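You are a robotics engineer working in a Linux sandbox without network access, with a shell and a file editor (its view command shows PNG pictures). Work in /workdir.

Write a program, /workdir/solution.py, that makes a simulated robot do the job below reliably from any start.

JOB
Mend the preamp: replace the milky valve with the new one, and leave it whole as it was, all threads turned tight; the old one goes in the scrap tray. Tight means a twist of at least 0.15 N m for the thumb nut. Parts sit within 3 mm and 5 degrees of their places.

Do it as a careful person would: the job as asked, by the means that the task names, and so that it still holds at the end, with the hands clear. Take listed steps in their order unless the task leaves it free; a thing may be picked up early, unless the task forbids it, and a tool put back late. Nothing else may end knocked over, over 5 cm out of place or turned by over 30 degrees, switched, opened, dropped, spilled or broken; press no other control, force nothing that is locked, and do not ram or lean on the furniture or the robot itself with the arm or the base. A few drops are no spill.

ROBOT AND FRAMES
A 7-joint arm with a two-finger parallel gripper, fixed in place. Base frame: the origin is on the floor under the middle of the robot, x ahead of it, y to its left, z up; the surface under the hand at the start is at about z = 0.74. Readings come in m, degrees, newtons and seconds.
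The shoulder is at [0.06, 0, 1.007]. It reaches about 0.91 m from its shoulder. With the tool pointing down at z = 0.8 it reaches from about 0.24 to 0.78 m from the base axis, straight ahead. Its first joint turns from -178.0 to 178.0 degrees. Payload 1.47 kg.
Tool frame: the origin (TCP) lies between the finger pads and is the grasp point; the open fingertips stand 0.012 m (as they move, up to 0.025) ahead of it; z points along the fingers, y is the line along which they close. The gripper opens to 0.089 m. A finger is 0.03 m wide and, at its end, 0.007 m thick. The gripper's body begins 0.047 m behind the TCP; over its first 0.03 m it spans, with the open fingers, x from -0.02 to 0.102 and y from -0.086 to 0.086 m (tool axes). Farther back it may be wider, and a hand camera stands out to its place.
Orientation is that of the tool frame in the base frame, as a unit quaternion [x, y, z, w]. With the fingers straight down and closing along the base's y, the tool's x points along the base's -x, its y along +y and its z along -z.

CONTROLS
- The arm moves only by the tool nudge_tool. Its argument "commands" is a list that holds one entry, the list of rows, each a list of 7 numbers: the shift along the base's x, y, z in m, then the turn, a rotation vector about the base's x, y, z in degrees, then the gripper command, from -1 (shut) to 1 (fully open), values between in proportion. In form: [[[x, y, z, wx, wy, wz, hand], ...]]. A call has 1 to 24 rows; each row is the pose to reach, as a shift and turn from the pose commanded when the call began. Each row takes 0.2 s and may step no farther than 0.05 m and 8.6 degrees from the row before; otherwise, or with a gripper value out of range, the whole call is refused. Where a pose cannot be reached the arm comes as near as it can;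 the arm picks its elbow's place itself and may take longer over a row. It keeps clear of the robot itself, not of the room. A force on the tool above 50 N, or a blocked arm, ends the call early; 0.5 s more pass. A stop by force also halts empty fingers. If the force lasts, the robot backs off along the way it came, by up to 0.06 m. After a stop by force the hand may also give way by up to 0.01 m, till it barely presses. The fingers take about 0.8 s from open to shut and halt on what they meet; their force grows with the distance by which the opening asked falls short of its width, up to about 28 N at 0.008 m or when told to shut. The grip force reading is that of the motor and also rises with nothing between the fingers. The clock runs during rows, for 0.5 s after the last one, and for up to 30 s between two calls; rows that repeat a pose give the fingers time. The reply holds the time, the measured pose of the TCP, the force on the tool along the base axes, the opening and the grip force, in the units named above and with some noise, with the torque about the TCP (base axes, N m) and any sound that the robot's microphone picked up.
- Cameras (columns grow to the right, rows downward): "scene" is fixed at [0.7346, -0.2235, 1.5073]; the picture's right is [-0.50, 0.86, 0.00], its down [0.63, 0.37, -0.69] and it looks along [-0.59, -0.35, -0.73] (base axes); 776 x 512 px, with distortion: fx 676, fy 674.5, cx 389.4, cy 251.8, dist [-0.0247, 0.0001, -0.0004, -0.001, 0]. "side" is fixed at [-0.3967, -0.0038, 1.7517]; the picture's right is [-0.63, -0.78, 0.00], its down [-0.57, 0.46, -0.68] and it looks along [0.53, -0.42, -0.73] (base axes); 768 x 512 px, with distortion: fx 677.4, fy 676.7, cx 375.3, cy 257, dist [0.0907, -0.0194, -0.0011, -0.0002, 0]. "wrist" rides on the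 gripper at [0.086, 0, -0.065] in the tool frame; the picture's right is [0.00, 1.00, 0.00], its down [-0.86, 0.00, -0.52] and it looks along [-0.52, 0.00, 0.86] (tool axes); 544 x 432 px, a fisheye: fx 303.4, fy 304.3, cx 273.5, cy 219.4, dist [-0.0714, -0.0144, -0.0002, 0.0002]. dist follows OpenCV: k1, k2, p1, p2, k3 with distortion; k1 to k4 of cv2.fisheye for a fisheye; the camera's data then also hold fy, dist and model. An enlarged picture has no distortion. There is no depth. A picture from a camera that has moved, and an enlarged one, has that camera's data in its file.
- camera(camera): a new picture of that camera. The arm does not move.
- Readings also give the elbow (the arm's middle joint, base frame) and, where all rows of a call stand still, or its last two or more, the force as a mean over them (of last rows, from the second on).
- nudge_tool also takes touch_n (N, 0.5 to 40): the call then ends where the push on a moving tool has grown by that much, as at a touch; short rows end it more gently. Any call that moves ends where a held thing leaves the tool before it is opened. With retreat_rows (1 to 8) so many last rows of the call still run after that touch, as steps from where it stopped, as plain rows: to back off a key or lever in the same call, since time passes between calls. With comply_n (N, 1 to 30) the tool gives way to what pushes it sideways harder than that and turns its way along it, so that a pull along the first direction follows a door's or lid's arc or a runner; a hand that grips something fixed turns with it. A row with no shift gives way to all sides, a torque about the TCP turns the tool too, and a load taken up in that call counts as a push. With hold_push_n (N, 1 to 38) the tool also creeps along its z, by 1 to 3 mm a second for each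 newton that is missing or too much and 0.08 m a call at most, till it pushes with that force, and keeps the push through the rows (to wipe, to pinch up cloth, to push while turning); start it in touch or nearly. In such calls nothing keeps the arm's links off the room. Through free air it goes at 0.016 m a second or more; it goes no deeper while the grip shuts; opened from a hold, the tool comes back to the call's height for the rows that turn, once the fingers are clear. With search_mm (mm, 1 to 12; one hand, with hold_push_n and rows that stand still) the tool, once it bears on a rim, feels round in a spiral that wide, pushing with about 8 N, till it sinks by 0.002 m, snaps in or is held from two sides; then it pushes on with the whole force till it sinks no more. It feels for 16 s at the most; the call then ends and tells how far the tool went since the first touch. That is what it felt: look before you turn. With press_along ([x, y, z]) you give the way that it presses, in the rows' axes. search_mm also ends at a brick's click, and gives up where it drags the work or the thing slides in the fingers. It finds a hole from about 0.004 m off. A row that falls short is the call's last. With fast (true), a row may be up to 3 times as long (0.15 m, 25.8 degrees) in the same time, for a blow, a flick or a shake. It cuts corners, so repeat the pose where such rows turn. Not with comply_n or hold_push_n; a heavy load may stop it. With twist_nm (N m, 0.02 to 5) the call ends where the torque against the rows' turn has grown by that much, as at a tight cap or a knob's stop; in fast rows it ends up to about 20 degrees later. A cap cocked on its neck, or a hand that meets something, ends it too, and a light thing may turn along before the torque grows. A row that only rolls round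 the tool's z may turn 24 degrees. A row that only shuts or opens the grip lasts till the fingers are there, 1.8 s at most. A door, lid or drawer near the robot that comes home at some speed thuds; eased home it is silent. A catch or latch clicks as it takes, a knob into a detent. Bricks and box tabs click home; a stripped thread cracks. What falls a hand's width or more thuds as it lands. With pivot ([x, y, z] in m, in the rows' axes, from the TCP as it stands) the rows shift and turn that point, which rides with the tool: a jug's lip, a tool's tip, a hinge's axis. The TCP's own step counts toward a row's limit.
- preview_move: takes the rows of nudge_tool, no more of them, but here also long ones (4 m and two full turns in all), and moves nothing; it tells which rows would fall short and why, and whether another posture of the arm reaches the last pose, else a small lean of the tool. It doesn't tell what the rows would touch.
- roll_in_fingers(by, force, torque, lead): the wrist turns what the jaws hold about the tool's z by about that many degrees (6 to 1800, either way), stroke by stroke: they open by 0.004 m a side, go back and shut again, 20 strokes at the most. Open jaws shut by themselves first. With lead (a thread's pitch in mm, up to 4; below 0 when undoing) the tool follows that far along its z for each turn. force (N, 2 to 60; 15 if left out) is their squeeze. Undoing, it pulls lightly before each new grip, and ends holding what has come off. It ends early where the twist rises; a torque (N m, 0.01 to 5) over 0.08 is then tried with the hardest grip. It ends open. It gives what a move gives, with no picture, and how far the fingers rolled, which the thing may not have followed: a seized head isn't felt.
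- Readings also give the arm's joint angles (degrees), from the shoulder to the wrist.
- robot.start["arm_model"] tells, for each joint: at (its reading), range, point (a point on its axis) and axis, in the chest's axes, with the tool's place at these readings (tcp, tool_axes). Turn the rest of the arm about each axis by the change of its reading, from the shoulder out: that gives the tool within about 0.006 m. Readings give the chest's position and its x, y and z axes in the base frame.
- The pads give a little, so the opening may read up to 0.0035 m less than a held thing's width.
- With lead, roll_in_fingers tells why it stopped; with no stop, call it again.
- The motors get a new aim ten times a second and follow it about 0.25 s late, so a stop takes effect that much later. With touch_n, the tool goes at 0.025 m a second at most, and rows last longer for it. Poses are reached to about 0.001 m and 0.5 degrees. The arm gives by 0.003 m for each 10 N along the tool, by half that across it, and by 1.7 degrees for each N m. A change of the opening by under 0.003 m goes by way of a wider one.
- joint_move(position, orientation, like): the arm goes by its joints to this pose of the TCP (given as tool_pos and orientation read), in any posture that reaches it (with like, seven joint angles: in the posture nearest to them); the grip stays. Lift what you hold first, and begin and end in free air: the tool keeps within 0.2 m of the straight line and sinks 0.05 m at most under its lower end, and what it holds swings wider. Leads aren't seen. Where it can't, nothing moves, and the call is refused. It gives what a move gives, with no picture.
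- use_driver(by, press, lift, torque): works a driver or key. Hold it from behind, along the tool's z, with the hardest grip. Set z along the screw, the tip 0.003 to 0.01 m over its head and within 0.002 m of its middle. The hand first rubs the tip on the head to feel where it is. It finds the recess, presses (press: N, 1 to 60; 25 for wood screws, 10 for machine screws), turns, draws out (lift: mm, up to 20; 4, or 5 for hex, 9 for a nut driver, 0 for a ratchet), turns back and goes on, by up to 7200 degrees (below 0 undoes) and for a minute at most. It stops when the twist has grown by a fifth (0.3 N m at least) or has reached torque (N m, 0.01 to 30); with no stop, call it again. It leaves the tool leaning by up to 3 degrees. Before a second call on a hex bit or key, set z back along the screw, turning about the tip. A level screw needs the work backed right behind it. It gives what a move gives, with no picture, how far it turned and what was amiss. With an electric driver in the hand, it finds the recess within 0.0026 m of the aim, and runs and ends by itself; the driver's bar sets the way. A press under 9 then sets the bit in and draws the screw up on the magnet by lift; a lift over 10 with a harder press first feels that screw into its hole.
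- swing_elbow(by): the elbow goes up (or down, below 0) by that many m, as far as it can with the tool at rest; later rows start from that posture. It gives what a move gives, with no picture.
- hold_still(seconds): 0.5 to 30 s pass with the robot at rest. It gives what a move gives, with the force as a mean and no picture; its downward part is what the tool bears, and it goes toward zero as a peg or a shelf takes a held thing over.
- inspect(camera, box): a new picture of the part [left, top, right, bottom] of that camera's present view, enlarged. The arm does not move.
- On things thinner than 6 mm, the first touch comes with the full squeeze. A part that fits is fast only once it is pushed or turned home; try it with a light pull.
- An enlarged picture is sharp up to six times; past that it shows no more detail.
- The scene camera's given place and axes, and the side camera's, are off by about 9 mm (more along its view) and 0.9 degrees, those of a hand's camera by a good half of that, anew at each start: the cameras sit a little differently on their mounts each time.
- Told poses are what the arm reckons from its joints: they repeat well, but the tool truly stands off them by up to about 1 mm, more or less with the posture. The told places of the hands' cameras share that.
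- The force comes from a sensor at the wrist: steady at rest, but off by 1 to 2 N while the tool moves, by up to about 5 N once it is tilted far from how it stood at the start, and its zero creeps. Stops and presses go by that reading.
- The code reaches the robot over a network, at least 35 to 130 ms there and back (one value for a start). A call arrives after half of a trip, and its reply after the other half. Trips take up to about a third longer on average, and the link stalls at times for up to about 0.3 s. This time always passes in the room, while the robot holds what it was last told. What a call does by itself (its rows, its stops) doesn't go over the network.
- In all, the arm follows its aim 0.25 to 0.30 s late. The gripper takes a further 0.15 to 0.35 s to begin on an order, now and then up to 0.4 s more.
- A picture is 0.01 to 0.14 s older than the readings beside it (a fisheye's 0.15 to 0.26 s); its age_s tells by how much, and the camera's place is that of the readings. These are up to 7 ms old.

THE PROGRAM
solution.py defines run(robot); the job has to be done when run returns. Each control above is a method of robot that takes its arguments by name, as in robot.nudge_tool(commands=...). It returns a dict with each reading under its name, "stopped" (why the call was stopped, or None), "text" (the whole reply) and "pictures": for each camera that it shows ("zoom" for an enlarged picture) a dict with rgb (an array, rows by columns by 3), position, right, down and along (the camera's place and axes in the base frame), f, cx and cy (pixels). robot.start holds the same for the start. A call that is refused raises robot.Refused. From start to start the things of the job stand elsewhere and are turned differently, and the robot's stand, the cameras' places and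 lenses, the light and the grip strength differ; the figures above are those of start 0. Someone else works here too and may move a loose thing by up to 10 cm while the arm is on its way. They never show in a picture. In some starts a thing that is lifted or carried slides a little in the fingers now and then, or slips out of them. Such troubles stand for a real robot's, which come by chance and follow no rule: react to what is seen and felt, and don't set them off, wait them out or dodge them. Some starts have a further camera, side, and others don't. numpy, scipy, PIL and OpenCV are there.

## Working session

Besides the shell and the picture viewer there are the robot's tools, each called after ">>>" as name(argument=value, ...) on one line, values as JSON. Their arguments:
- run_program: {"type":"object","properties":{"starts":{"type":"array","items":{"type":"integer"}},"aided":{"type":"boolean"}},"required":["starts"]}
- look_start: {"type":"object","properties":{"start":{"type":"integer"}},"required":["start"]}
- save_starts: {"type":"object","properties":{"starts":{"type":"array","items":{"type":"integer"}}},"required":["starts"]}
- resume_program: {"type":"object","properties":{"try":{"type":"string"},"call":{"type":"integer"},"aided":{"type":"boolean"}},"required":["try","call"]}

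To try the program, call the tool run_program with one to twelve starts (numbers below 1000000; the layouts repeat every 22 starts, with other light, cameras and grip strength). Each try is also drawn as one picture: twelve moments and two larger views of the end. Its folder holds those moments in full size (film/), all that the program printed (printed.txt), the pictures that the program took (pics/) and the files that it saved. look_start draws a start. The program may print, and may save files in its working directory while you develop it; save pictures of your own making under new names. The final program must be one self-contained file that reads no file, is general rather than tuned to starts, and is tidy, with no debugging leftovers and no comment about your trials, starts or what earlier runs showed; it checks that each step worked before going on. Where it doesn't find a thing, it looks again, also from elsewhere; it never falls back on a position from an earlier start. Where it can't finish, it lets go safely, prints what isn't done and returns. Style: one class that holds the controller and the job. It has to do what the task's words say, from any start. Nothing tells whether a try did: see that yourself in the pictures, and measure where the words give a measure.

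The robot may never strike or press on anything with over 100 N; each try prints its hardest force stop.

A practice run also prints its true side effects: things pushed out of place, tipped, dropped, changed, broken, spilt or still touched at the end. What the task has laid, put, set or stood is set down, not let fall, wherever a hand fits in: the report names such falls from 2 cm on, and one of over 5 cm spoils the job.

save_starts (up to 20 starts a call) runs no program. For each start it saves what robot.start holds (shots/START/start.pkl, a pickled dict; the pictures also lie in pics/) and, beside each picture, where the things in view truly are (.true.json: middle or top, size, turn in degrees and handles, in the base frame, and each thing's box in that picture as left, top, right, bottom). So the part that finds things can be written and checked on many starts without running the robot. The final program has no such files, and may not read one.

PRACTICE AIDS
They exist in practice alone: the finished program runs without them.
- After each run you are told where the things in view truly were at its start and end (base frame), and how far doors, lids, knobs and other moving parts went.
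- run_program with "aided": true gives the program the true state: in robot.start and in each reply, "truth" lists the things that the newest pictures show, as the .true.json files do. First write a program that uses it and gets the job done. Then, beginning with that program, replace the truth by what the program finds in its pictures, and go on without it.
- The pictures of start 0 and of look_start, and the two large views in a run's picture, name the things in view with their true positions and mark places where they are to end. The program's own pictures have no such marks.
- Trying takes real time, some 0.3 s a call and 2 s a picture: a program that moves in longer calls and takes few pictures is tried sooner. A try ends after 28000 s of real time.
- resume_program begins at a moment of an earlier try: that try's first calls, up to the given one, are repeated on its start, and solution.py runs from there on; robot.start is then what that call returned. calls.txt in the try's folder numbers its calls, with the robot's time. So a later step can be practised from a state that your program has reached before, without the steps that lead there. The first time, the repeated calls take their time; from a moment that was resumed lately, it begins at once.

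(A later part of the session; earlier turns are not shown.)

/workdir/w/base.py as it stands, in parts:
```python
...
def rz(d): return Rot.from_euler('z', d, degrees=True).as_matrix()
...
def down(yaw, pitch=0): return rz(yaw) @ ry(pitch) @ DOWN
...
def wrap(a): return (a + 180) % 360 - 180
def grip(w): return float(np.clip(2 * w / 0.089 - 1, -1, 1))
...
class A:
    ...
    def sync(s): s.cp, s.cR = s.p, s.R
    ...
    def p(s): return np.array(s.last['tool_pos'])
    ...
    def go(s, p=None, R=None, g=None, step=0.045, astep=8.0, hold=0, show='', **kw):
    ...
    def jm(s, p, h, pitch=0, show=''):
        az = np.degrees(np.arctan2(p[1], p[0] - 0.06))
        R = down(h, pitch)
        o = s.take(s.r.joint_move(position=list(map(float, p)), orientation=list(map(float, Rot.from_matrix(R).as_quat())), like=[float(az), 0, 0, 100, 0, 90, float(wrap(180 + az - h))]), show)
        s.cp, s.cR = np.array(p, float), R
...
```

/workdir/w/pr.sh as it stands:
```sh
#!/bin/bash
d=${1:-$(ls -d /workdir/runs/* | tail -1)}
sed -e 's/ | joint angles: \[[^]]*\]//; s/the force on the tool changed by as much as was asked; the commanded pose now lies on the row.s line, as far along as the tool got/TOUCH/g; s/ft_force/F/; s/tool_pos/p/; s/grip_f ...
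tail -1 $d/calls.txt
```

>>> resume_program(try="007_start0", call=153, aided=true)

```text
start 0: the program ran to its end; ended at 374 s after 114 calls; force stops 0; side effects: guard nut is still touched; picture: runs/008_start0/film.png
truly, at the start (base frame, m): valve guard middle [0.195, -0.506, 0.859], turned -180.0 degrees; thumb nut middle [0.263, -0.506, 0.892], turned -180.0 degrees; thumb nut middle [0.127, -0.506, 0.892], turned -180.0 degrees; valve middle [0.221, -0.506, 0.828], turned -180.0 degrees; new valve middle [0.077, -0.345, 0.782], turned 108.0 degrees; milky valve middle [0.169, -0.506, 0.828], turned -180.0 degrees; scrap tray top [0.385, -0.537, 0.744], turned -167.0 degrees
truly, at the end (base frame, m): valve guard middle [0.194, -0.506, 0.859], turned 180.0 degrees; thumb nut middle [0.263, -0.506, 0.892], turned -40.0 degrees; thumb nut middle [0.311, -0.41, 0.748], turned -74.0 degrees; valve middle [0.221, -0.506, 0.828], turned -180.0 degrees; new valve middle [0.169, -0.506, 0.829], turned 175.0 degrees; milky valve middle [0.385, -0.536, 0.786], turned -180.0 degrees; scrap tray top [0.385, -0.537, 0.744], turned -167.0 degrees; valve preamp middle [0.195, -0.53, 0.817], turned -180.0 degrees; preamp gain knob middle [0.131, -0.463, 0.764], turned to -140.0 degrees (shut -140.0, open 140.0); scrap tray middle [0.385, -0.537, 0.754], turned -167.0 degrees; yellow synth lead middle [0.501, -0.515, 0.743]; yellow synth plug middle [0.488, -0.633, 0.747], turned -176.0 degrees; valve holder middle [-0.007, -0.445, 0.751], turned -149.0 degrees; yellow synth plug middle [0.53, -0.631, 0.747], turned -176.0 degrees; leaflet middle [0.205, -0.843, 0.873], turned 178.0 degrees; red power switch middle [0.622, -0.641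, 0.856], turned to -14.0 degrees (shut -14.0, open 14.0)
truly, parts that move: preamp gain knob turns from -140 (shut) to 140 (open) degrees: -140 at the start, -140 to -140 on the way, -140 at the end; red power switch turns from -14 (shut) to 14 (open) degrees: -14 at the start, -14 to -14 on the way, -14 at the end; desktop synth cutoff knob turns from -140 (shut) to 140 (open) degrees: 75 at the start, 75 to 75 on the way, 75 at the end
unt asked; the commanded pose is now the measured one
    TRUE thumb nut [0.263, -0.506, 0.892] -17.0 0 [0.884, 0.9]
    TRUE thumb nut [0.311, -0.41, 0.748] -74.0 0 [0.74, 0.756]
real 236.0314223766327
tight h=122.4 z=(-0.003,0.006) clock: 365.4 | tool_pos: [0.2625, -0.5054, 0.913] | ft_force: [0.4, 0.1, 0.1] | mean force: [0.25, 0.13, 0.22] | moment: [-0.01, 0.04, 0.06] | opening: 0.024 | grip_force: 27.8 | joint angles: [-29.8, 22.9, -44.1, 103.3, 18.0, 61.4, -22.8] 
tight h=119.2 z=(-0.000,0.007) clock: 366.6 | tool_pos: [0.2625, -0.5054, 0.913] | ft_force: [0.2, 0.2, 0.3] | mean force: [0.3, 0.15, 0.35] | moment: [-0.01, -0.01, 0.08] | opening: 0.024 | grip_force: 28.2 | joint angles: [-29.4, 23.1, -44.5, 103.3, 18.3, 61.5, -19.8] 
tight h=116.1 z=(-0.002,0.008) clock: 367.8 | tool_pos: [0.2625, -0.5054, 0.913] | ft_force: [-0.1, 0.2, 0.8] | mean force: [-0.12, -0.02, 0.41] | moment: [-0.01, 0.08, 0.1] | opening: 0.024 | grip_force: 28.2 | joint angles: [-29.0, 23.3, -45.0, 103.3, 18.6, 61.6, -16.9] 
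tight h=113.1 z=(-0.000,0.007) clock: 368.9 | tool_pos: [0.2626, -0.5053, 0.913] | ft_force: [0.3, -0.7, 0.4] | mean force: [-0.36, -0.1, 0.37] | moment: [0.0, 0.16, 0.17] | opening: 0.024 | grip_force: 27.6 | joint angles: [-28.6, 23.4, -45.5, 103.3, 18.8, 61.6, -14.1] 
tight h=110.4 z=(0.000,0.007) clock: 370.1 | tool_pos: [0.2626, -0.5053, 0.913] | ft_force: [0.0, 0.6, 0.7] | mean force: [-0.08, -0.01, 0.48] | moment: [0.0, 0.15, 0.22] | opening: 0.024 | grip_force: 28.3 | joint angles: [-28.3, 23.5, -45.9, 103.3, 19.1, 61.7, -11.6] 
tight h=107.2 z=(0.000,0.007) clock: 371.3 | tool_pos: [0.2626, -0.5053, 0.913] | ft_force: [1.0, 0.0, 0.4] | mean force: [0.26, 0.13, 0.47] | moment: [0.0, 0.2, 0.22] | opening: 0.024 | grip_force: 27.8 | joint angles: [-27.9, 23.7, -46.4, 103.3, 19.4, 61.7, -8.6] 
tight h=104.5 z=(0.001,0.007) clock: 372.5 | tool_pos: [0.2626, -0.5053, 0.913] | ft_force: [0.8, -0.8, 0.4] | mean force: [0.15, 0.04, 0.33] | moment: [-0.04, -0.03, 0.2] | opening: 0.024 | grip_force: 27.7 | joint angles: [-27.6, 23.8, -46.8, 103.3, 19.7, 61.7, -6.0] 
tight h=101.4 z=(0.001,0.007) clock: 373.6 | tool_pos: [0.2626, -0.5053, 0.913] | ft_force: [0.9, -1.1, 0.2] | mean force: [-0.08, -0.1, 0.42] | moment: [-0.03, 0.27, 0.24] | opening: 0.024 | grip_force: 27.8 | joint angles: [-27.2, 23.9, -47.3, 103.3, 20.0, 61.8, -3.3] 
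    TRUE thumb nut [0.263, -0.506, 0.892] -40.0 0 [0.884, 0.9]
    TRUE thumb nut [0.311, -0.41, 0.748] -74.0 0 [0.74, 0.756]
```

```bash
cd /workdir; d=$(ls -d runs/* | tail -1); w/pr.sh | grep -v '^back' | grep -v '0.311, -0.41' | sed 's/| STOP.*//'
```

```text
out h=-135.2 z=(0.002,0.001) clock: 220.7 | p: [0.1688, -0.5059, 0.8732] | F: [0.1, 0.0, -0.4] | moment: [0.01, 0.01, 0.0] | opening: 0.0288 | gf: 28.1 | heard: pop 
try 1 0 0 h=-134.7 z=(0.002,0.001) clock: 223.7 | p: [0.1687, -0.5057, 0.8549] | F: [2.2, 1.4, 1.1] | moment: [0.0, -0.05, 0.0] | opening: 0.0288 | gf: 27.6 | heard: snap | stopped in row 9: TOUCH 
    TRUE new valve [0.169, -0.506, 0.828] -179.0 0 [0.786, 0.871]
   out h=-134.8 z=(0.001,-0.002) clock: 225.2 | p: [0.168, -0.507, 0.8744] | F: [-0.1, -0.2, -0.5] | moment: [0.04, -0.03, 0.01] | opening: 0.0288 | gf: 28.2 | heard: pop 
try 0 1.5 0 h=-134.7 z=(-0.001,0.002) clock: 227.7 | p: [0.1681, -0.5079, 0.8677] | F: [0.0, 0.9, -0.1] | moment: [0.06, -0.01, 0.01] | opening: 0.0288 | gf: 27.9 | stopped in row 6: TOUCH 
    TRUE new valve [0.168, -0.508, 0.841] -179.0 0 [0.799, 0.884]
   out h=-134.8 z=(0.001,-0.002) clock: 228.7 | p: [0.1682, -0.5085, 0.8741] | F: [0.2, 0.0, -0.3] | moment: [0.0, 0.02, 0.01] | opening: 0.0288 | gf: 27.8 
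try -2.5 0 0 h=-135.2 z=(0.000,0.000) clock: 231.2 | p: [0.1718, -0.5066, 0.868] | F: [-0.1, 0.2, 0.8] | moment: [0.05, -0.03, 0.01] | opening: 0.0288 | gf: 27.1 | stopped in row 6: TOUCH 
    TRUE new valve [0.172, -0.507, 0.841] -180.0 0 [0.799, 0.884]
   out h=-135.2 z=(0.001,-0.002) clock: 232.3 | p: [0.1717, -0.5065, 0.8738] | F: [-0.1, 0.0, -0.3] | moment: [0.0, -0.02, 0.0] | opening: 0.0288 | gf: 28.0 
try 0 0 5 h=-130.5 z=(0.000,0.000) clock: 235.7 | p: [0.1688, -0.5056, 0.855] | F: [0.1, 0.0, 0.7] | moment: [0.01, -0.03, 0.0] | opening: 0.0288 | gf: 27.6 | heard: snap | stopped in row 9: TOUCH 
    TRUE new valve [0.169, -0.506, 0.828] -175.0 0 [0.786, 0.871]
   out h=-130.5 z=(-0.001,-0.003) clock: 237.2 | p: [0.169, -0.5058, 0.8746] | F: [-0.1, 0.2, -0.5] | moment: [-0.03, -0.02, 0.0] | opening: 0.0288 | gf: 28.2 | heard: pop 
try 0 0 -9 h=-143.5 z=(0.001,-0.002) clock: 240.6 | p: [0.1687, -0.5057, 0.8549] | F: [0.1, 0.2, -0.3] | moment: [-0.02, -0.02, -0.01] | opening: 0.0288 | gf: 28.2 | heard: snap | stopped in row 9: TOUCH 
    TRUE new valve [0.169, -0.506, 0.828] 172.0 0 [0.786, 0.871]
   out h=-143.4 z=(0.001,-0.002) clock: 242.1 | p: [0.1686, -0.5058, 0.8744] | F: [0.1, -0.1, -0.6] | moment: [0.02, 0.01, 0.0] | opening: 0.0288 | gf: 28.1 | heard: pop 
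try 0 0 15 h=-120.4 z=(0.001,-0.002) clock: 245.8 | p: [0.1689, -0.5056, 0.8551] | F: [0.0, -0.2, -0.1] | moment: [0.05, 0.0, -0.03] | opening: 0.0288 | gf: 27.6 | heard: snap | stopped in row 9: TOUCH 
    TRUE new valve [0.169, -0.506, 0.828] -165.0 0 [0.786, 0.871]
   out h=-119.9 z=(-0.006,-0.006) clock: 247.3 | p: [0.1703, -0.5064, 0.8752] | F: [0.0, -0.1, -0.5] | moment: [0.03, 0.0, 0.0] | opening: 0.0288 | gf: 28.2 | heard: pop 
try 0 0 0 h=-134.6 z=(-0.002,-0.001) clock: 250.1 | p: [0.169, -0.5063, 0.8654] | F: [-0.2, 1.3, 0.4] | moment: [0.03, -0.05, 0.0] | opening: 0.0283 | gf: 28.0 | stopped in row 6: TOUCH 
    TRUE new valve [0.169, -0.506, 0.839] 177.0 0 [0.796, 0.881]
open h=-134.6 z=(-0.002,-0.001) clock: 251.6 | p: [0.1692, -0.5071, 0.8659] | F: [0.0, 0.1, 0.0] | mean force: [-0.3, 0.57, 0.0] | moment: [-0.01, 0.0, 0.0] | opening: 0.0451 | gf: 0.0 
    TRUE valve [0.221, -0.506, 0.828] 180.0 0 [0.786, 0.871]
    TRUE new valve [0.169, -0.506, 0.829] 175.0 0 [0.787, 0.872]
shut h=179.9 z=(-0.004,0.004) clock: 257.6 | p: [0.2908, -0.3298, 0.7941] | F: [0.2, -0.3, 0.1] | mean force: [-0.04, 0.02, 0.24] | moment: [0.01, -0.09, -0.02] | opening: 0.052 | gf: 27.4 
guard 1 0 0 h=179.9 z=(-0.006,0.004) clock: 265.1 | p: [0.195, -0.5065, 0.8957] | F: [-0.1, 0.1, 0.3] | moment: [0.01, 0.08, 0.0] | opening: 0.052 | gf: 27.8 | stopped in row 6: TOUCH 
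    TRUE valve guard [0.194, -0.506, 0.86] 180.0 0 [0.835, 0.884]
guard 0 1.5 0 h=-180.0 z=(0.002,-0.004) clock: 269.1 | p: [0.195, -0.5066, 0.8965] | F: [1.8, 0.3, -1.1] | moment: [0.0, 0.04, -0.01] | opening: 0.052 | gf: 27.8 | stopped in row 4: TOUCH 
    TRUE valve guard [0.194, -0.507, 0.86] -180.0 0 [0.835, 0.885]
guard -2.5 0 0 h=180.0 z=(-0.002,-0.002) clock: 272.7 | p: [0.1966, -0.5067, 0.8959] | F: [0.2, 0.4, 0.5] | moment: [0.01, -0.05, 0.02] | opening: 0.052 | gf: 28.6 | stopped in row 6: TOUCH 
    TRUE valve guard [0.196, -0.507, 0.86] 180.0 0 [0.835, 0.884]
guard 0 0 1.0 h=-179.4 z=(0.004,0.002) clock: 276.1 | p: [0.195, -0.5059, 0.8962] | F: [0.5, 0.1, 0.1] | moment: [0.02, 0.07, -0.01] | opening: 0.052 | gf: 28.1 | stopped in row 5: TOUCH 
    TRUE valve guard [0.194, -0.506, 0.86] -179.0 0 [0.835, 0.885]
guard 0 0 -2 h=179.1 z=(0.002,-0.000) clock: 279.5 | p: [0.1959, -0.506, 0.8958] | F: [0.2, 0.1, 1.0] | moment: [0.0, 0.0, 0.58] | opening: 0.052 | gf: 28.0 | stopped in row 5: TOUCH 
    TRUE valve guard [0.195, -0.506, 0.859] 179.0 0 [0.835, 0.884]
guard 0 0 0 h=179.0 z=(0.002,0.002) clock: 282.8 | p: [0.195, -0.5058, 0.8982] | F: [0.9, 0.6, -1.7] | moment: [0.01, 0.0, 0.32] | opening: 0.052 | gf: 28.5 | stopped in row 4: TOUCH 
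    TRUE valve guard [0.194, -0.506, 0.862] 179.0 0 [0.838, 0.887]
open h=179.5 z=(0.002,0.002) clock: 284.0 | p: [0.1943, -0.5065, 0.8985] | F: [-0.1, 0.1, 0.3] | mean force: [0.53, 0.2, -0.12] | moment: [-0.01, -0.01, 0.0] | opening: 0.0744 | gf: 0.0 
    TRUE valve guard [0.194, -0.506, 0.859] 180.0 0 [0.835, 0.884]
shut h=-179.8 z=(-0.002,-0.004) clock: 290.4 | p: [0.2502, -0.4113, 0.7687] | F: [0.0, -0.1, 0.2] | mean force: [0.05, 0.0, 0.22] | moment: [-0.01, 0.0, -0.01] | opening: 0.0252 | gf: 28.0 
over h=-79.6 z=(-0.001,-0.004) clock: 295.1 | p: [0.2638, -0.5067, 0.9406] | F: [-0.1, 0.3, -0.3] | moment: [-0.02, -0.03, -0.01] | opening: 0.0244 | gf: 28.0 
nut 1 0 h=-79.6 z=(0.000,-0.003) clock: 297.6 | p: [0.2629, -0.5061, 0.9174] | F: [0.5, 0.0, 0.8] | moment: [0.01, 0.0, 0.01] | opening: 0.0244 | gf: 27.9 | stopped in row 5: TOUCH 
    TRUE thumb nut [0.263, -0.506, 0.897] -2.0 0 [0.889, 0.905]
nut 0 1.5 h=-79.7 z=(-0.003,-0.000) clock: 301.6 | p: [0.2616, -0.5082, 0.9229] | F: [0.1, 0.4, 0.6] | moment: [0.01, 0.04, 0.0] | opening: 0.024 | gf: 28.3 | stopped in row 4: TOUCH 
    TRUE thumb nut [0.262, -0.508, 0.902] -5.0 0 [0.894, 0.91]
nut -2.5 0 h=-79.7 z=(-0.001,-0.002) clock: 304.6 | p: [0.2661, -0.5056, 0.9229] | F: [0.2, 0.3, 0.6] | moment: [0.01, 0.04, 0.0] | opening: 0.024 | gf: 27.9 | stopped in row 4: TOUCH 
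    TRUE thumb nut [0.266, -0.506, 0.902] -5.0 0 [0.894, 0.91]
nut 0 0 h=-79.7 z=(-0.003,-0.000) clock: 307.7 | p: [0.2627, -0.5057, 0.9178] | F: [0.0, -0.1, 1.0] | moment: [0.04, -0.02, 0.01] | opening: 0.024 | gf: 27.6 | stopped in row 5: TOUCH 
    TRUE thumb nut [0.263, -0.506, 0.897] -5.0 0 [0.889, 0.905]
real 139.59370756149292
press h=-79.6 z=(-0.003,-0.000) clock: 308.6 | p: [0.2627, -0.5057, 0.9178] | F: [-0.3, 0.4, 2.4] | moment: [0.07, 0.0, 0.01] | opening: 0.024 | gf: 27.6 
do h=-55.5 z=(0.001,-0.007) clock: 312.6 | p: [0.2629, -0.5056, 0.9167] | F: [0.3, 0.4, 2.7] | moment: [0.02, 0.01, -0.01] | opening: 0.024 | gf: 28.0 
    TRUE thumb nut [0.263, -0.506, 0.896] 19.0 0 [0.888, 0.904]
do h=-55.7 z=(0.004,-0.002) clock: 321.0 | p: [0.263, -0.5057, 0.9163] | F: [1.3, 0.5, 0.0] | moment: [0.05, 0.06, 0.02] | opening: 0.0244 | gf: 28.1 
    TRUE thumb nut [0.263, -0.506, 0.895] 44.0 0 [0.887, 0.903]
do h=-55.5 z=(0.005,-0.003) clock: 330.8 | p: [0.2629, -0.5057, 0.9159] | F: [0.7, 0.6, -0.3] | moment: [0.01, 0.02, -0.04] | opening: 0.0248 | gf: 27.5 
    TRUE thumb nut [0.263, -0.506, 0.895] 68.0 0 [0.887, 0.903]
do h=-56.1 z=(0.005,-0.003) clock: 339.1 | p: [0.2629, -0.5061, 0.9152] | F: [0.5, 1.5, -0.1] | moment: [-0.04, 0.06, 0.02] | opening: 0.024 | gf: 27.6 
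    TRUE thumb nut [0.263, -0.506, 0.894] 91.0 0 [0.886, 0.902]
do h=-55.5 z=(0.005,-0.003) clock: 348.1 | p: [0.2626, -0.5057, 0.9144] | F: [1.0, 1.7, 0.0] | moment: [-0.02, -0.01, -0.03] | opening: 0.0244 | gf: 28.3 
    TRUE thumb nut [0.263, -0.506, 0.893] 116.0 0 [0.885, 0.901]
do h=-55.8 z=(0.005,-0.003) clock: 356.8 | p: [0.2627, -0.5059, 0.9141] | F: [0.4, 1.2, 0.9] | moment: [-0.03, 0.05, -0.02] | opening: 0.0248 | gf: 28.2 
    TRUE thumb nut [0.263, -0.506, 0.892] 140.0 0 [0.884, 0.9]
do h=124.8 z=(-0.003,0.006) clock: 364.2 | p: [0.2625, -0.5054, 0.913] | F: [0.2, -0.1, 0.3] | moment: [0.0, 0.03, -0.07] | opening: 0.024 | gf: 28.1 | stopped in row 9: the torque grew by the amount asked; the commanded pose is now the measured one 
    TRUE thumb nut [0.263, -0.506, 0.892] -17.0 0 [0.884, 0.9]
real 236.0314223766327
tight h=122.4 z=(-0.003,0.006) clock: 365.4 | p: [0.2625, -0.5054, 0.913] | F: [0.4, 0.1, 0.1] | mean force: [0.25, 0.13, 0.22] | moment: [-0.01, 0.04, 0.06] | opening: 0.024 | gf: 27.8 
tight h=119.2 z=(-0.000,0.007) clock: 366.6 | p: [0.2625, -0.5054, 0.913] | F: [0.2, 0.2, 0.3] | mean force: [0.3, 0.15, 0.35] | moment: [-0.01, -0.01, 0.08] | opening: 0.024 | gf: 28.2 
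tight h=116.1 z=(-0.002,0.008) clock: 367.8 | p: [0.2625, -0.5054, 0.913] | F: [-0.1, 0.2, 0.8] | mean force: [-0.12, -0.02, 0.41] | moment: [-0.01, 0.08, 0.1] | opening: 0.024 | gf: 28.2 
tight h=113.1 z=(-0.000,0.007) clock: 368.9 | p: [0.2626, -0.5053, 0.913] | F: [0.3, -0.7, 0.4] | mean force: [-0.36, -0.1, 0.37] | moment: [0.0, 0.16, 0.17] | opening: 0.024 | gf: 27.6 
tight h=110.4 z=(0.000,0.007) clock: 370.1 | p: [0.2626, -0.5053, 0.913] | F: [0.0, 0.6, 0.7] | mean force: [-0.08, -0.01, 0.48] | moment: [0.0, 0.15, 0.22] | opening: 0.024 | gf: 28.3 
tight h=107.2 z=(0.000,0.007) clock: 371.3 | p: [0.2626, -0.5053, 0.913] | F: [1.0, 0.0, 0.4] | mean force: [0.26, 0.13, 0.47] | moment: [0.0, 0.2, 0.22] | opening: 0.024 | gf: 27.8 
tight h=104.5 z=(0.001,0.007) clock: 372.5 | p: [0.2626, -0.5053, 0.913] | F: [0.8, -0.8, 0.4] | mean force: [0.15, 0.04, 0.33] | moment: [-0.04, -0.03, 0.2] | opening: 0.024 | gf: 27.7 
tight h=101.4 z=(0.001,0.007) clock: 373.6 | p: [0.2626, -0.5053, 0.913] | F: [0.9, -1.1, 0.2] | mean force: [-0.08, -0.1, 0.42] | moment: [-0.03, 0.27, 0.24] | opening: 0.024 | gf: 27.8 
    TRUE thumb nut [0.263, -0.506, 0.892] -40.0 0 [0.884, 0.9]
267 373.7 s camera
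```

```bash
cd /workdir; cat > w/tru.py <<'EOF'
import pickle,json,glob,numpy as np
def things(i):
    th={}
    for k in (i,i%22,i%22+22):
        for f in sorted(glob.glob(f'/workdir/shots/{k}/pics/*.true.json')):
            for t in json.load(open(f))['things']:
                th.setdefault(t['name'],t)
    return th
EOF
python3 -c "
import sys; sys.path.insert(0,'w')
from tru import *
for i in range(22):
    s=pickle.load(open(f'shots/{i}/start.pkl','rb')); th=things(i)
    g=th['valve guard']; a=np.radians(g['yaw']); R=np.array([[np.cos(a),np.sin(a)],[-np.sin(a),np.cos(a)]])
    loc=lambda p: np.round(R@(np.array(p[:2])-g['centre'][:2]),3).tolist()
    rad=lambda p: round(float(np.hypot(p[0]-.06,p[1])),3)
    c=lambda n: th[n].get('centre',th[n].get('top')) if n in th else [0,0,0]
    print(i,'rob',loc([.06,0]),'r',rad(c('valve guard')),'new',loc(c('new valve')),rad(c('new valve')),'stripe',(th['new valve']['yaw']-g['yaw']+180)%360-180,'tray',loc(c('scrap tray')),rad(c('scrap tray')),'hold',loc(c('valve holder')) if 'valve holder' in th else None,'j',np.round(s['joint angles']).astype(int).tolist())
    if i in(13,):
        for n in th: print('      ',n,loc(c(n)),c(n)[2],th[n].get('size'))
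for i in range(0,40,4):
    s=pickle.load(open(f'shots/{i}/start.pkl','rb')); w=s['pictures']['wrist']
    from scipy.spatial.transform import Rotation as Ro
    R=Ro.from_quat(s['orientation']).as_matrix()
    print(np.round(R.T@(w['position']-s['tool_pos']),4),np.round(R.T@w['along'],3),w['f'],w['fy'],w['cx'],w['cy'],w['dist'],w['rgb'].shape,s['pictures']['scene']['rgb'].shape)
"
```

```text
0 rob [0.135, -0.506] r 0.524 new [0.118, -0.161] 0.345 stripe -72.0 tray [-0.19, 0.031] 0.628 hold [0.202, -0.061] j [-25, -12, -19, 98, -4, 93, 136]
1 rob [0.152, -0.564] r 0.584 new [0.124, -0.069] 0.496 stripe -67.0 tray [-0.189, 0.023] 0.679 hold [0.055, -0.136] j [-31, -11, -10, 104, -2, 87, 139]
2 rob [0.152, -0.564] r 0.584 new [0.066, -0.191] 0.382 stripe -93.0 tray [-0.191, -0.041] 0.625 hold None j [79, -44, -52, 117, -33, 93, -146]
3 rob [0.152, -0.564] r 0.584 new [0.088, -0.097] 0.471 stripe -101.0 tray [-0.191, 0.034] 0.689 hold None j [-89, -41, 46, 105, 29, 104, 136]
4 rob [0.145, -0.496] r 0.517 new [-0.158, -0.131] 0.474 stripe 138.0 tray [-0.183, 0.119] 0.697 hold [0.198, 0.098] j [89, -44, -57, 97, -38, 107, -151]
5 rob [0.185, -0.556] r 0.586 new [0.096, -0.173] 0.393 stripe 119.0 tray [-0.188, 0.01] 0.678 hold [0.218, -0.018] j [-65, -29, 0, 126, 0, 83, 115]
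6 rob [0.153, -0.614] r 0.632 new [0.235, -0.195] 0.427 stripe 31.0 tray [-0.175, 0.019] 0.713 hold None j [-70, -18, 0, 104, 0, 94, 110]
7 rob [0.202, -0.614] r 0.646 new [0.177, -0.013] 0.602 stripe 100.0 tray [-0.174, -0.044] 0.683 hold None j [70, -34, -33, 119, -18, 91, -138]
8 rob [0.095, -0.496] r 0.505 new [0.224, -0.049] 0.465 stripe 79.0 tray [-0.195, 0.059] 0.626 hold [0.062, -0.138] j [33, 1, 3, 96, 0, 83, -144]
9 rob [-0.062, -0.614] r 0.617 new [0.158, -0.001] 0.651 stripe 121.0 tray [-0.206, 0.059] 0.688 hold [0.106, -0.088] j [50, -7, 0, 96, 0, 91, -130]
10 rob [0.152, -0.564] r 0.584 new [0.035, 0.18] 0.752 stripe 39.0 tray [-0.211, 0.042] 0.706 hold [0.182, -0.009] j [-46, -15, 21, 115, 6, 80, 154]
11 rob [0.052, -0.614] r 0.616 new [0.243, 0.008] 0.651 stripe 68.0 tray [-0.174, -0.064] 0.595 hold [0.144, -0.118] j [-82, -1, -2, 93, 0, 89, 95]
12 rob [0.185, -0.506] r 0.539 new [0.02, -0.165] 0.379 stripe -161.0 tray [-0.19, 0.043] 0.665 hold [0.216, -0.041] j [-87, -1, -4, 91, 0, 90, 89]
13 rob [0.135, -0.556] r 0.572 new [0.126, -0.161] 0.395 stripe 88.0 tray [-0.201, -0.042] 0.614 hold [0.174, 0.02] j [-102, 1, -1, 97, 0, 83, 77]
       valve guard [0.0, 0.0] 0.859 [0.16, 0.052, 0.049]
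       thumb nut [-0.068, 0.0] 0.892 [0.025, 0.024, 0.016]
       valve [-0.026, 0.0] 0.828 [0.032, 0.031, 0.085]
       new valve [0.126, -0.161] 0.782 [0.032, 0.031, 0.085]
       milky valve [0.026, -0.0] 0.828 [0.032, 0.031, 0.085]
       scrap tray [-0.201, -0.042] 0.744 [0.076, 0.116]
       pop shield [0.325, 0.029] 0.869 [0.016, 0.084, 0.243]
       stand stem [0.355, -0.061] 0.78 [0.028, 0.028, 0.081]
       valve holder [0.174, 0.02] 0.751 [0.056, 0.056, 0.022]
       shield holder [0.325, 0.029] 0.752 [0.048, 0.048, 0.024]
       preamp gain knob [0.064, -0.043] 0.764 None
       stand base [0.473, -0.016] 0.758 [0.126, 0.11, 0.036]
       valve preamp [0.0, 0.024] 0.817 [0.19, 0.12, 0.154]
       leaflet [0.013, 0.245] 0.873 [0.42, 0.193, 0.265]
14 rob [0.003, -0.614] r 0.614 new [0.202, 0.035] 0.678 stripe 100.0 tray [-0.165, 0.038] 0.673 hold None j [83, -41, -58, 117, -34, 88, -146]
15 rob [0.095, -0.496] r 0.505 new [0.225, -0.062] 0.453 stripe -166.0 tray [-0.196, 0.003] 0.578 hold None j [44, -10, -7, 97, -1, 93, -143]
16 rob [0.095, -0.496] r 0.505 new [0.247, -0.072] 0.45 stripe -46.0 tray [-0.198, -0.011] 0.567 hold [0.166, 0.111] j [-89, -44, 55, 108, 36, 99, 143]
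17 rob [-0.298, -0.564] r 0.637 new [0.17, -0.117] 0.647 stripe -107.0 tray [-0.167, 0.035] 0.613 hold None j [-93, -16, 0, 102, 0, 94, 87]
18 rob [0.003, -0.614] r 0.614 new [0.129, 0.084] 0.709 stripe 104.0 tray [-0.199, -0.045] 0.604 hold None j [-81, -51, 47, 123, 35, 95, 137]
19 rob [0.053, -0.564] r 0.566 new [0.16, 0.013] 0.586 stripe -180.0 tray [-0.167, 0.025] 0.629 hold None j [-81, -49, 29, 116, 23, 108, 126]
20 rob [0.135, -0.506] r 0.524 new [0.194, 0.016] 0.525 stripe 40.0 tray [-0.186, -0.066] 0.545 hold None j [-53, -22, 0, 113, 0, 89, 127]
21 rob [0.103, -0.564] r 0.573 new [-0.002, -0.117] 0.459 stripe 25.0 tray [-0.179, -0.013] 0.618 hold None j [-97, -60, 40, 114, 38, 114, 123]
[ 0.0864  0.0002 -0.0639] [-0.518  0.     0.856] 303.4 304.3 273.5 219.4 [-0.0714 -0.0144 -0.0002  0.0002] (432, 544, 3) (512, 776, 3)
[ 0.0859 -0.0001 -0.0639] [-0.517 -0.001  0.856] 303.4 304.3 273.5 219.4 [-0.0714 -0.0144 -0.0002  0.0002] (432, 544, 3) (512, 776, 3)
[ 0.0862 -0.0001 -0.0644] [-0.516 -0.     0.857] 303.4 304.3 273.5 219.4 [-0.0714 -0.0144 -0.0002  0.0002] (432, 544, 3) (512, 776, 3)
[ 0.0861 -0.0003 -0.0642] [-0.515  0.     0.857] 303.4 304.3 273.5 219.4 [-0.0714 -0.0144 -0.0002  0.0002] (432, 544, 3) (512, 776, 3)
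[ 0.0863 -0.0001 -0.0642] [-0.518  0.001  0.855] 303.4 304.3 273.5 219.4 [-0.0714 -0.0144 -0.0002  0.0002] (432, 544, 3) (512, 776, 3)
[ 0.0866 -0.0004 -0.0642] [-0.515  0.001  0.857] 303.4 304.3 273.5 219.4 [-0.0714 -0.0144 -0.0002  0.0002] (432, 544, 3) (512, 776, 3)
[ 0.0864  0.0004 -0.0639] [-0.518 -0.001  0.855] 303.4 304.3 273.5 219.4 [-0.0714 -0.0144 -0.0002  0.0002] (432, 544, 3) (512, 776, 3)
[ 0.0864 -0.0001 -0.0645] [-0.517  0.002  0.856] 303.4 304.3 273.5 219.4 [-0.0714 -0.0144 -0.0002  0.0002] (432, 544, 3) (512, 776, 3)
[ 0.0867  0.0006 -0.0638] [-0.517 -0.002  0.856] 303.4 304.3 273.5 219.4 [-0.0714 -0.0144 -0.0002  0.0002] (432, 544, 3) (512, 776, 3)
[ 0.0867  0.     -0.0639] [-0.516 -0.001  0.856] 303.4 304.3 273.5 219.4 [-0.0714 -0.0144 -0.0002  0.0002] (432, 544, 3) (512, 776, 3)
```

```bash
cd /workdir; cat >> w/base.py <<'EOF'

SH = np.array([0.06, 0.0])
def azim(p): return np.degrees(np.arctan2(p[1], p[0] - 0.06))
def polar(a, p, h, pitch=0, g=None, hold=1, show='', z_first=False):
    """travel on an arc with the wrist roll kept inside its range"""
    p = np.array(p, float); p0 = a.cp.copy(); R0 = a.cR
    if g is not None: a.g = g
    f0, f1 = azim(p0), azim(p); r0, r1 = np.linalg.norm(p0[:2] - SH), np.linalg.norm(p[:2] - SH)
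    h0 = np.degrees(np.arctan2(R0[1, 1], R0[0, 1])) - 90
    j0, j1 = wrap(180 + f0 - h0), wrap(180 + f1 - h)
    dh = (f1 - f0) - (j1 - j0)
    T0 = Rot.from_matrix(down(h0).T @ R0).as_rotvec(); T1 = Rot.from_matrix(down(h).T @ down(h, pitch)).as_rotvec()
    n = int(np.ceil(max(1, (abs(np.radians(f1 - f0)) * max(r0, r1) + abs(r1 - r0) + abs(p[2] - p0[2])) / 0.045, (abs(dh) + np.degrees(np.linalg.norm(T1 - T0))) / 8.2)))
    poses = []
    for k in range(1, n + 1):
        t = k / n; f = np.radians(f0 + t * (f1 - f0)); r = r0 + t * (r1 - r0)
        poses.append((np.array([0.06 + r * np.cos(f), r * np.sin(f), p0[2] + t * (p[2] - p0[2])]), down(h0 + t * dh) @ Rot.from_rotvec(T0 + t * (T1 - T0)).as_matrix()))
    poses += [poses[-1]] * hold
    while poses:
        part, poses = poses[:20], poses[20:]
        rows = [[*(q - a.cp), *Rot.from_matrix(R @ a.cR.T).as_rotvec(degrees=True), a.g] for q, R in part]
        o = a.take(a.r.nudge_tool(commands=[[list(map(float, r)) for r in rows]]), show)
        a.cp, a.cR = part[-1]
        if o['stopped'] or 'out of reach' in o['text']:
            print('PROBLEM', o['stopped'], [l for l in o['text'].split('\n') if 'reach' in l]); a.sync(); return o
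    return o
def clip(p, lo=0.30, hi=0.56):
    p = np.array(p, float); d = p[:2] - SH; r = np.linalg.norm(d); p[:2] = SH + d / r * np.clip(r, lo, hi); return p
def safe_h(p, h, lim=160):
    j = np.clip(wrap(180 + azim(p) - h), -lim, lim); return 180 + azim(p) - j
def pix(pic, X):
    d = np.array(X) - pic['position']; x, y, z = d @ pic['right'], d @ pic['down'], d @ pic['along']
    t = np.arctan2(np.hypot(x, y), z); k = t * (1 - 0.0714 * t * t - 0.0144 * t ** 4) / np.hypot(x, y)
    return pic['cx'] + pic['f'] * x * k, pic['cy'] + pic['f'] * y * k
EOF
cat w/base.py > solution.py; cat >> solution.py <<'EOF'
import time
class B(A):
    seen = None; holding = None
    def take(s, o, show=''):
        A.take(s, o, show)
        if s.seen is None: s.seen = {}
        for t in o.get('truth', []):
            n = t['name']; c = np.array(t.get('centre', t.get('top')))
            if n in ('thumb nut', 'yellow synth plug', 'green synth plug', 'purple synth plug'): continue
            k = n + ('T' if 'top' in t else '')
            if k in s.seen and n != s.holding and np.linalg.norm(c - s.seen[k][0]) > 0.0025:
                print('MOVED', n, s.seen[k][0], s.seen[k][1].get('yaw'), '->', c, t.get('yaw'), t.get('tilt'), 'clock', s.last['clock'], 'tcp', s.p)
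            s.seen[k] = (c, t)
        return o
    def shot(s, name, X=None, half=None, base=None):
        if X is None: o = s.r.camera(camera='wrist'); pic = o['pictures']['wrist']
        else:
            u, v = pix(base, X); u = np.clip(u, half, 544 - half); v = np.clip(v, half, 432 - half)
            o = s.r.inspect(camera='wrist', box=[int(u - half), int(v - half), int(u + half), int(v + half)]); pic = o['pictures']['zoom']
        s.take(o)
        pickle.dump((pic, {k: v for k, v in s.last.items() if k != 'pictures'}, o.get('truth')), open(name + '.pkl', 'wb'))
        return pic

def run(robot):
    a = B(robot); t0 = time.time()
    G, t = a.seen['valve guard']; G = G * [1, 1, 0]; yaw = t['yaw']
    L = lambda x, y, z: G + rz(yaw) @ [x, y, z]
    a.go([*a.cp[:2], 1.16])
    views = [(-0.35, -0.05, 0), (-0.12, -0.02, 0), (0.10, -0.05, 0), (0.05, -0.33, 55), (-0.2, -0.33, 55), (-0.1, 0.05, 270), (0.18, 0.05, 270),
             (0.42, -0.05, 180), (0.2, -0.02, 180), (-0.02, -0.05, 180), (0.05, -0.33, 125), (0.3, -0.33, 125)]
    for i, (x, y, h) in enumerate(views):
        p = clip(L(x, y, 1.10) + rz(yaw + h) @ [0.086, 0, 0]); h = safe_h(p, yaw + h)
        if i == 0: a.jm([*p[:2], 1.14], h)
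        polar(a, p, h); a.shot(f'o{i}')
    print('real', time.time() - t0, a.last['clock'])
    G, t = a.seen['valve guard']; G = G * [1, 1, 0]; yaw = t['yaw']
    for i, (x, z, h) in enumerate([(0, 1.02, 135), (0, 1.0, 180), (0.068, 0.95, 180), (0.068, 0.95, 270), (0.068, 0.95, 0), (0, 1.0, 0), (-0.068, 0.95, 0), (-0.068, 0.95, 50)]):
        p = clip(L(x, 0, z), hi=0.67); polar(a, p, safe_h(p, yaw + h), hold=2); b = a.shot(f'c{i}')
        a.shot(f'c{i}z', L(x, 0, 0.9), 60 if x else 130, b)
    print('real', time.time() - t0, a.last['clock'])
    a.go([*a.cp[:2], 1.0]); p = clip(a.cp, hi=0.56); p[2] = 1.08; a.go(p)
    V, t = a.seen['new valve']; V = V * [1, 1, 0]
    rad = np.linalg.norm(V[:2] - SH)
    for i, j in enumerate([-100, 0, 100]):
        p = clip(V + [0, 0, 1.04], hi=0.63, lo=0.3); polar(a, p, 180 + azim(p) - j, hold=2); b = a.shot(f'v{i}'); a.shot(f'v{i}z', V + [0, 0, 0.78], 45, b)
    V, t = a.seen['new valve']; V = V * [1, 1, 0]
    loc = rz(-yaw) @ (V - G)
    if t['tilt'] > 20 or rad > 0.69 or loc[1] > 0.05: return
    h = safe_h(V, yaw + 80)
    if loc[0] > 0.2: h = yaw + 15
    elif loc[1] < -0.1: h = safe_h(V, yaw + 45)
    polar(a, clip(V + [0, 0, 1.03], hi=0.66), h, g=grip(0.05))
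    a.go(V + [0, 0, 0.88], down(h), hold=2); b = a.shot('w0'); a.shot('w0z', V + [0, 0, 0.78], 70, b)
    for k in range(3):
        V, t = a.seen['new valve']; V = V * [1, 1, 0]
        if t['tilt'] > 5: break
        a.go(V + [0, 0, 0.88]); a.go(V + [0, 0, 0.809], touch_n=5); a.holding = 'new valve'
        a.go(g=-1); b = a.shot(f'h{k}')
        def rel(tag):
            c, t = a.seen['new valve']; print('   ', tag, a.last['clock'], 'in tool', np.round(a.R.T @ (c - a.p), 4), t['yaw'], t['tilt'], 'open', a.last['opening'], a.last['stopped'], a.last.get('heard'))
        rel('grip')
        for q in ([0, 0, 0.83], [0, 0, 0.93], [-0.1, 0, 0.93], [0, 0, 0.93], [0, 0, 0.83]):
            q = np.array(q); q[:2] = -q[0] * (SH - V[:2]) / rad
            a.go(V + q); rel('carry')
            if a.last['opening'] < 0.02: break
        if a.last['opening'] < 0.02:
            a.shot('lost'); print(a.last['text']); robot.hold_still(seconds=2); a.shot('lost2'); rel('lost'); break
        b = a.shot(f'h{k}b'); a.shot(f'h{k}z', a.p - [0, 0, 0.03], 80, b)
        a.go(V + [0, 0, 0.80], step=0.005, touch_n=2); rel('set'); a.go(g=grip(0.05)); rel('let go'); a.holding = None; a.go(V + [0, 0, 0.88])
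    print('real', time.time() - t0, a.last['clock'])
EOF
```

```text
(no output)
```

>>> run_program(starts=[0,1,2,3,4,5,6,7,8,9,10,11], aided=true)

```text
start 0: the program ran to its end; ended at 126 s after 108 calls; force stops 0; side effects: none; picture: runs/009_start0/film.png
truly, at the start (base frame, m): valve guard middle [0.195, -0.506, 0.859], turned -180.0 degrees; thumb nut middle [0.263, -0.506, 0.892], turned -180.0 degrees; thumb nut middle [0.127, -0.506, 0.892], turned -180.0 degrees; valve middle [0.221, -0.506, 0.828], turned -180.0 degrees; new valve middle [0.077, -0.345, 0.782], turned 108.0 degrees; milky valve middle [0.169, -0.506, 0.828], turned -180.0 degrees; scrap tray top [0.385, -0.537, 0.744], turned -167.0 degrees
truly, at the end (base frame, m): valve guard middle [0.195, -0.506, 0.859], turned -180.0 degrees; thumb nut middle [0.263, -0.506, 0.892], turned -180.0 degrees; thumb nut middle [0.127, -0.506, 0.892], turned -180.0 degrees; valve middle [0.221, -0.506, 0.828], turned -180.0 degrees; new valve middle [0.076, -0.346, 0.782], turned 108.0 degrees; milky valve middle [0.169, -0.506, 0.828], turned -180.0 degrees; scrap tray top [0.385, -0.537, 0.744], turned -167.0 degrees; preamp gain knob middle [0.131, -0.463, 0.764], turned to -140.0 degrees (shut -140.0, open 140.0); valve holder middle [-0.007, -0.445, 0.751], turned -149.0 degrees; valve preamp middle [0.195, -0.53, 0.817], turned -180.0 degrees; stand stem middle [-0.16, -0.445, 0.78], turned 180.0 degrees; pop shield middle [-0.13, -0.535, 0.869], turned -130.0 degrees; shield holder middle [-0.13, -0.535, 0.752], turned -130.0 degrees; scrap tray middle [0.385, -0.537, 0.754], turned -167.0 degrees; stand base middle [-0.278, -0.49, 0.758], turned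 -180.0 degrees
truly, parts that move: red power switch turns from -14 (shut) to 14 (open) degrees: -14 at the start, -14 to -14 on the way, -14 at the end; desktop synth cutoff knob turns from -140 (shut) to 140 (open) degrees: 75 at the start, 75 to 75 on the way, 75 at the end; preamp gain knob turns from -140 (shut) to 140 (open) degrees: -140 at the start, -140 to -140 on the way, -140 at the end
 [-0.275 -0.789  0.873] 180.0 -> [ 0.205 -0.843  0.873] 178.0 0 clock 38.1 tcp [ 0.1953 -0.5058  1.0194]
real 99.00403189659119 55.1
    grip 83.2 in tool [-0.0004  0.0002  0.0259] 108.0 0 open 0.0288 None None
    carry 84.1 in tool [-0.0006  0.0003  0.0265] 108.0 0 open 0.0288 None None
    carry 85.3 in tool [-0.0004  0.0001  0.0265] 108.0 0 open 0.0288 None None
    carry 86.6 in tool [-0.0003  0.0001  0.0268] 108.0 0 open 0.0288 None None
    carry 87.7 in tool [-0.0002  0.0006  0.0267] 108.0 0 open 0.0288 None None
    carry 88.9 in tool [-0.0004  0.0001  0.0266] 108.0 0 open 0.0288 None None
    set 90.9 in tool [-0.0004  0.0006  0.0261] 108.0 0 open 0.0288 stopped in row 6: the force on the tool changed by as much as was asked; the commanded pose now lies on the row's line, as far along as the tool got None
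    let go 92.3 in tool [-0.0004  0.0006  0.0271] 108.0 0 open 0.0496 None None
    grip 99.3 in tool [-0.0006 -0.0002  0.026 ] 108.0 1 open 0.0288 None None
    carry 100.2 in tool [-0.0002  0.0002  0.0268] 108.0 1 open 0.0288 None None
    carry 101.5 in tool [-0.0001  0.0001  0.0265] 108.0 1 open 0.0288 None None
    carry 102.8 in tool [-0.0008 -0.0003  0.0268] 108.0 1 open 0.0288 None None
    carry 104.0 in tool [-0.001   0.0003  0.0267] 108.0 1 open 0.0288 None None
    carry 105.1 in tool [-0.0008 -0.0001  0.026 ] 108.0 1 open 0.0288 None None
    set 107.2 in tool [-0.0004  0.0006  0.0258] 108.0 1 open 0.0288 stopped in row 6: the force on the tool changed by as much as was asked; the commanded pose now lies on the row's line, as far along as the tool got None
    let go 108.5 in tool [-0.0003 -0.001   0.0268] 108.0 0 open 0.0496 None None
    grip 115.6 in tool [-0.0008 -0.0001  0.026 ] 108.0 0 open 0.0288 None None
    carry 116.5 in tool [-0.0004  0.0003  0.026 ] 108.0 0 open 0.0288 None None
    carry 117.7 in tool [-0.0012  0.0005  0.0259] 108.0 0 open 0.0288 None None
    carry 118.8 in tool [-0.0013 -0.0002  0.0268] 108.0 0 open 0.0288 None None
    carry 120.2 in tool [-0.0008  0.0004  0.0262] 108.0 0 open 0.0288 None None
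    carry 121.4 in tool [-0.0012  0.0006  0.0262] 108.0 0 open 0.0288 None None
    set 123.3 in tool [-0.0007  0.0004  0.0261] 108.0 0 open 0.0288 stopped in row 6: the force on the tool changed by as much as was asked; the commanded pose now lies on the row's line, as far along as the tool got None
    let go 124.8 in tool [-0.0007  0.0004  0.0271] 108.0 0 open 0.0496 None None
real 186.37811517715454 126.0

start 1: the program ran to its end; ended at 68 s after 61 calls; force stops 0; side effects: none; picture: runs/009_start1/film.png
truly, at the start (base frame, m): valve guard middle [0.566, -0.291, 0.859], turned -135.0 degrees; thumb nut middle [0.614, -0.243, 0.892], turned -135.0 degrees; thumb nut middle [0.518, -0.339, 0.892], turned -135.0 degrees; valve middle [0.585, -0.272, 0.828], turned -135.0 degrees; new valve middle [0.43, -0.33, 0.755], turned 158.0 degrees; milky valve middle [0.548, -0.309, 0.828], turned -135.0 degrees; scrap tray top [0.716, -0.174, 0.744], turned -162.0 degrees; pop shield middle [0.357, -0.541, 0.869], turned -85.0 degrees; valve holder middle [0.431, -0.234, 0.751], turned -112.0 degrees; preamp gain knob middle [0.491, -0.306, 0.764], turned to -140.0 degrees (shut -140.0, open 140.0); valve preamp middle [0.583, -0.308, 0.817], turned -135.0 degrees; stand stem middle [0.272, -0.499, 0.78], turned -135.0 degrees; shield holder middle [0.357, -0.541, 0.752], turned -85.0 degrees
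truly, at the end (base frame, m): valve guard middle [0.566, -0.291, 0.859], turned -135.0 degrees; thumb nut middle [0.614, -0.243, 0.892], turned -135.0 degrees; thumb nut middle [0.518, -0.339, 0.892], turned -135.0 degrees; valve middle [0.585, -0.272, 0.828], turned -135.0 degrees; new valve middle [0.43, -0.33, 0.755], turned 158.0 degrees; milky valve middle [0.548, -0.309, 0.828], turned -135.0 degrees; scrap tray top [0.716, -0.174, 0.744], turned -162.0 degrees; pop shield middle [0.357, -0.541, 0.869], turned -85.0 degrees; preamp gain knob middle [0.491, -0.306, 0.764], turned to -140.0 degrees (shut -140.0, open 140.0); valve holder middle [0.431, -0.234, 0.751], turned -112.0 degrees; valve preamp middle [0.583, -0.308, 0.817], turned -135.0 degrees; stand stem middle [0.272, -0.499, 0.78], turned -135.0 degrees; shield holder middle [0.357, -0.541, 0.752], turned -85.0 degrees; scrap tray middle [0.716, -0.174, 0.754], turned -162.0 degrees
truly, parts that move: preamp gain knob turns from -140 (shut) to 140 (open) degrees: -140 at the start, -140 to -140 on the way, -140 at the end; red power switch turns from -14 (shut) to 14 (open) degrees: -14 at the start, -14 to -14 on the way, -14 at the end
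MOVED leaflet [ 0.835 -0.476  0.873] -130.0 -> [ 0.434 -0.823  0.873] -135.0 0 clock 25.5 tcp [ 0.2941 -0.4919  1.0995]
real 50.79881715774536 33.9
MOVED leaflet [ 0.434 -0.823  0.873] -135.0 -> [ 0.835 -0.476  0.873] -130.0 0 clock 38.2 tcp [ 0.5661 -0.2909  1.0202]
real 101.18083548545837 55.6

start 2: the program ran to its end; ended at 123 s after 108 calls; force stops 0; side effects: none; picture: runs/009_start2/film.png
truly, at the start (base frame, m): valve guard middle [0.566, -0.291, 0.859], turned -135.0 degrees; thumb nut middle [0.614, -0.243, 0.892], turned -135.0 degrees; thumb nut middle [0.518, -0.339, 0.892], turned -135.0 degrees; valve middle [0.585, -0.272, 0.828], turned -135.0 degrees; new valve middle [0.384, -0.203, 0.782], turned 132.0 degrees; milky valve middle [0.548, -0.309, 0.828], turned -135.0 degrees; scrap tray top [0.672, -0.127, 0.744], turned -125.0 degrees; scrap tray middle [0.672, -0.127, 0.754], turned -125.0 degrees
truly, at the end (base frame, m): valve guard middle [0.566, -0.291, 0.859], turned -135.0 degrees; thumb nut middle [0.614, -0.243, 0.892], turned -135.0 degrees; thumb nut middle [0.518, -0.339, 0.892], turned -135.0 degrees; valve middle [0.585, -0.272, 0.828], turned -135.0 degrees; new valve middle [0.384, -0.204, 0.782], turned 132.0 degrees; milky valve middle [0.548, -0.309, 0.828], turned -135.0 degrees; scrap tray top [0.672, -0.127, 0.744], turned -125.0 degrees; preamp gain knob middle [0.491, -0.306, 0.764], turned to -140.0 degrees (shut -140.0, open 140.0); valve holder middle [0.411, -0.411, 0.751], turned -145.0 degrees; valve preamp middle [0.583, -0.308, 0.817], turned -135.0 degrees; scrap tray middle [0.672, -0.127, 0.754], turned -125.0 degrees; stand stem middle [0.272, -0.499, 0.78],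 turned -135.0 degrees; pop shield middle [0.357, -0.541, 0.869], turned -85.0 degrees; shield holder middle [0.357, -0.541, 0.752], turned -85.0 degrees; yellow synth lead middle [0.789, -0.081, 0.743]
truly, parts that move: red power switch turns from -14 (shut) to 14 (open) degrees: -14 at the start, -14 to -14 on the way, -14 at the end; preamp gain knob turns from -140 (shut) to 140 (open) degrees: -140 at the start, -140 to -140 on the way, -140 at the end
eaflet [ 0.434 -0.823  0.873] -135.0 -> [ 0.854 -0.46   0.873] -128.0 0 clock 36.7 tcp [ 0.5666 -0.2908  1.0196]
real 107.84376335144043 53.7
    grip 80.8 in tool [-0.0005 -0.      0.0271] 132.0 0 open 0.0288 None None
    carry 81.7 in tool [-0.0008  0.0001  0.0263] 132.0 0 open 0.0288 None None
    carry 82.9 in tool [-0.0002  0.0003  0.0264] 132.0 0 open 0.0288 None None
    carry 84.2 in tool [-0.0002 -0.0003  0.0269] 132.0 0 open 0.0288 None None
    carry 85.4 in tool [-0.0003 -0.0006  0.0267] 132.0 0 open 0.0288 None None
    carry 86.6 in tool [-0.0005  0.0002  0.027 ] 132.0 0 open 0.0288 None None
    set 88.6 in tool [-0.0004 -0.0008  0.0271] 132.0 0 open 0.0288 stopped in row 6: the force on the tool changed by as much as was asked; the commanded pose now lies on the row's line, as far along as the tool got None
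    let go 89.8 in tool [-0.0004  0.0002  0.0271] 132.0 0 open 0.0497 None None
    grip 96.4 in tool [ 0.0001 -0.0004  0.0258] 132.0 1 open 0.0288 None None
    carry 97.3 in tool [0.     0.0001 0.0263] 132.0 1 open 0.0288 None None
    carry 98.6 in tool [-0.0002  0.      0.0261] 132.0 1 open 0.0288 None None
    carry 99.8 in tool [-0.     -0.0006  0.0263] 132.0 1 open 0.0288 None None
    carry 101.0 in tool [0.0003 0.0002 0.0269] 132.0 1 open 0.0288 None None
    carry 102.2 in tool [-0.0001  0.0003  0.0263] 132.0 1 open 0.0288 None None
    set 104.1 in tool [-0.0005  0.0002  0.0258] 132.0 1 open 0.0288 stopped in row 6: the force on the tool changed by as much as was asked; the commanded pose now lies on the row's line, as far along as the tool got None
    let go 105.5 in tool [-0.0005 -0.0003  0.0268] 132.0 0 open 0.0497 None None
    grip 112.8 in tool [-0.0005 -0.      0.026 ] 132.0 0 open 0.0288 None None
    carry 113.7 in tool [ 0.0001 -0.      0.0264] 132.0 0 open 0.0288 None None
    carry 115.0 in tool [-0.0003 -0.0002  0.0269] 132.0 0 open 0.0288 None None
    carry 116.2 in tool [ 0.0004 -0.0002  0.0269] 132.0 0 open 0.0288 None None
    carry 117.4 in tool [-0.0004 -0.0004  0.0269] 132.0 0 open 0.0288 None None
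    carry 118.6 in tool [-0.0002 -0.0001  0.0265] 132.0 0 open 0.0288 None None
    set 120.5 in tool [-0.0001  0.0003  0.0259] 132.0 0 open 0.0288 stopped in row 6: the force on the tool changed by as much as was asked; the commanded pose now lies on the row's line, as far along as the tool got None
    let go 121.9 in tool [-0.0002  0.0003  0.0259] 132.0 0 open 0.0497 None None
real 199.30077505111694 122.9

start 3: the program ran to its end; ended at 105 s after 90 calls; force stops 0; side effects: none; picture: runs/009_start3/film.png
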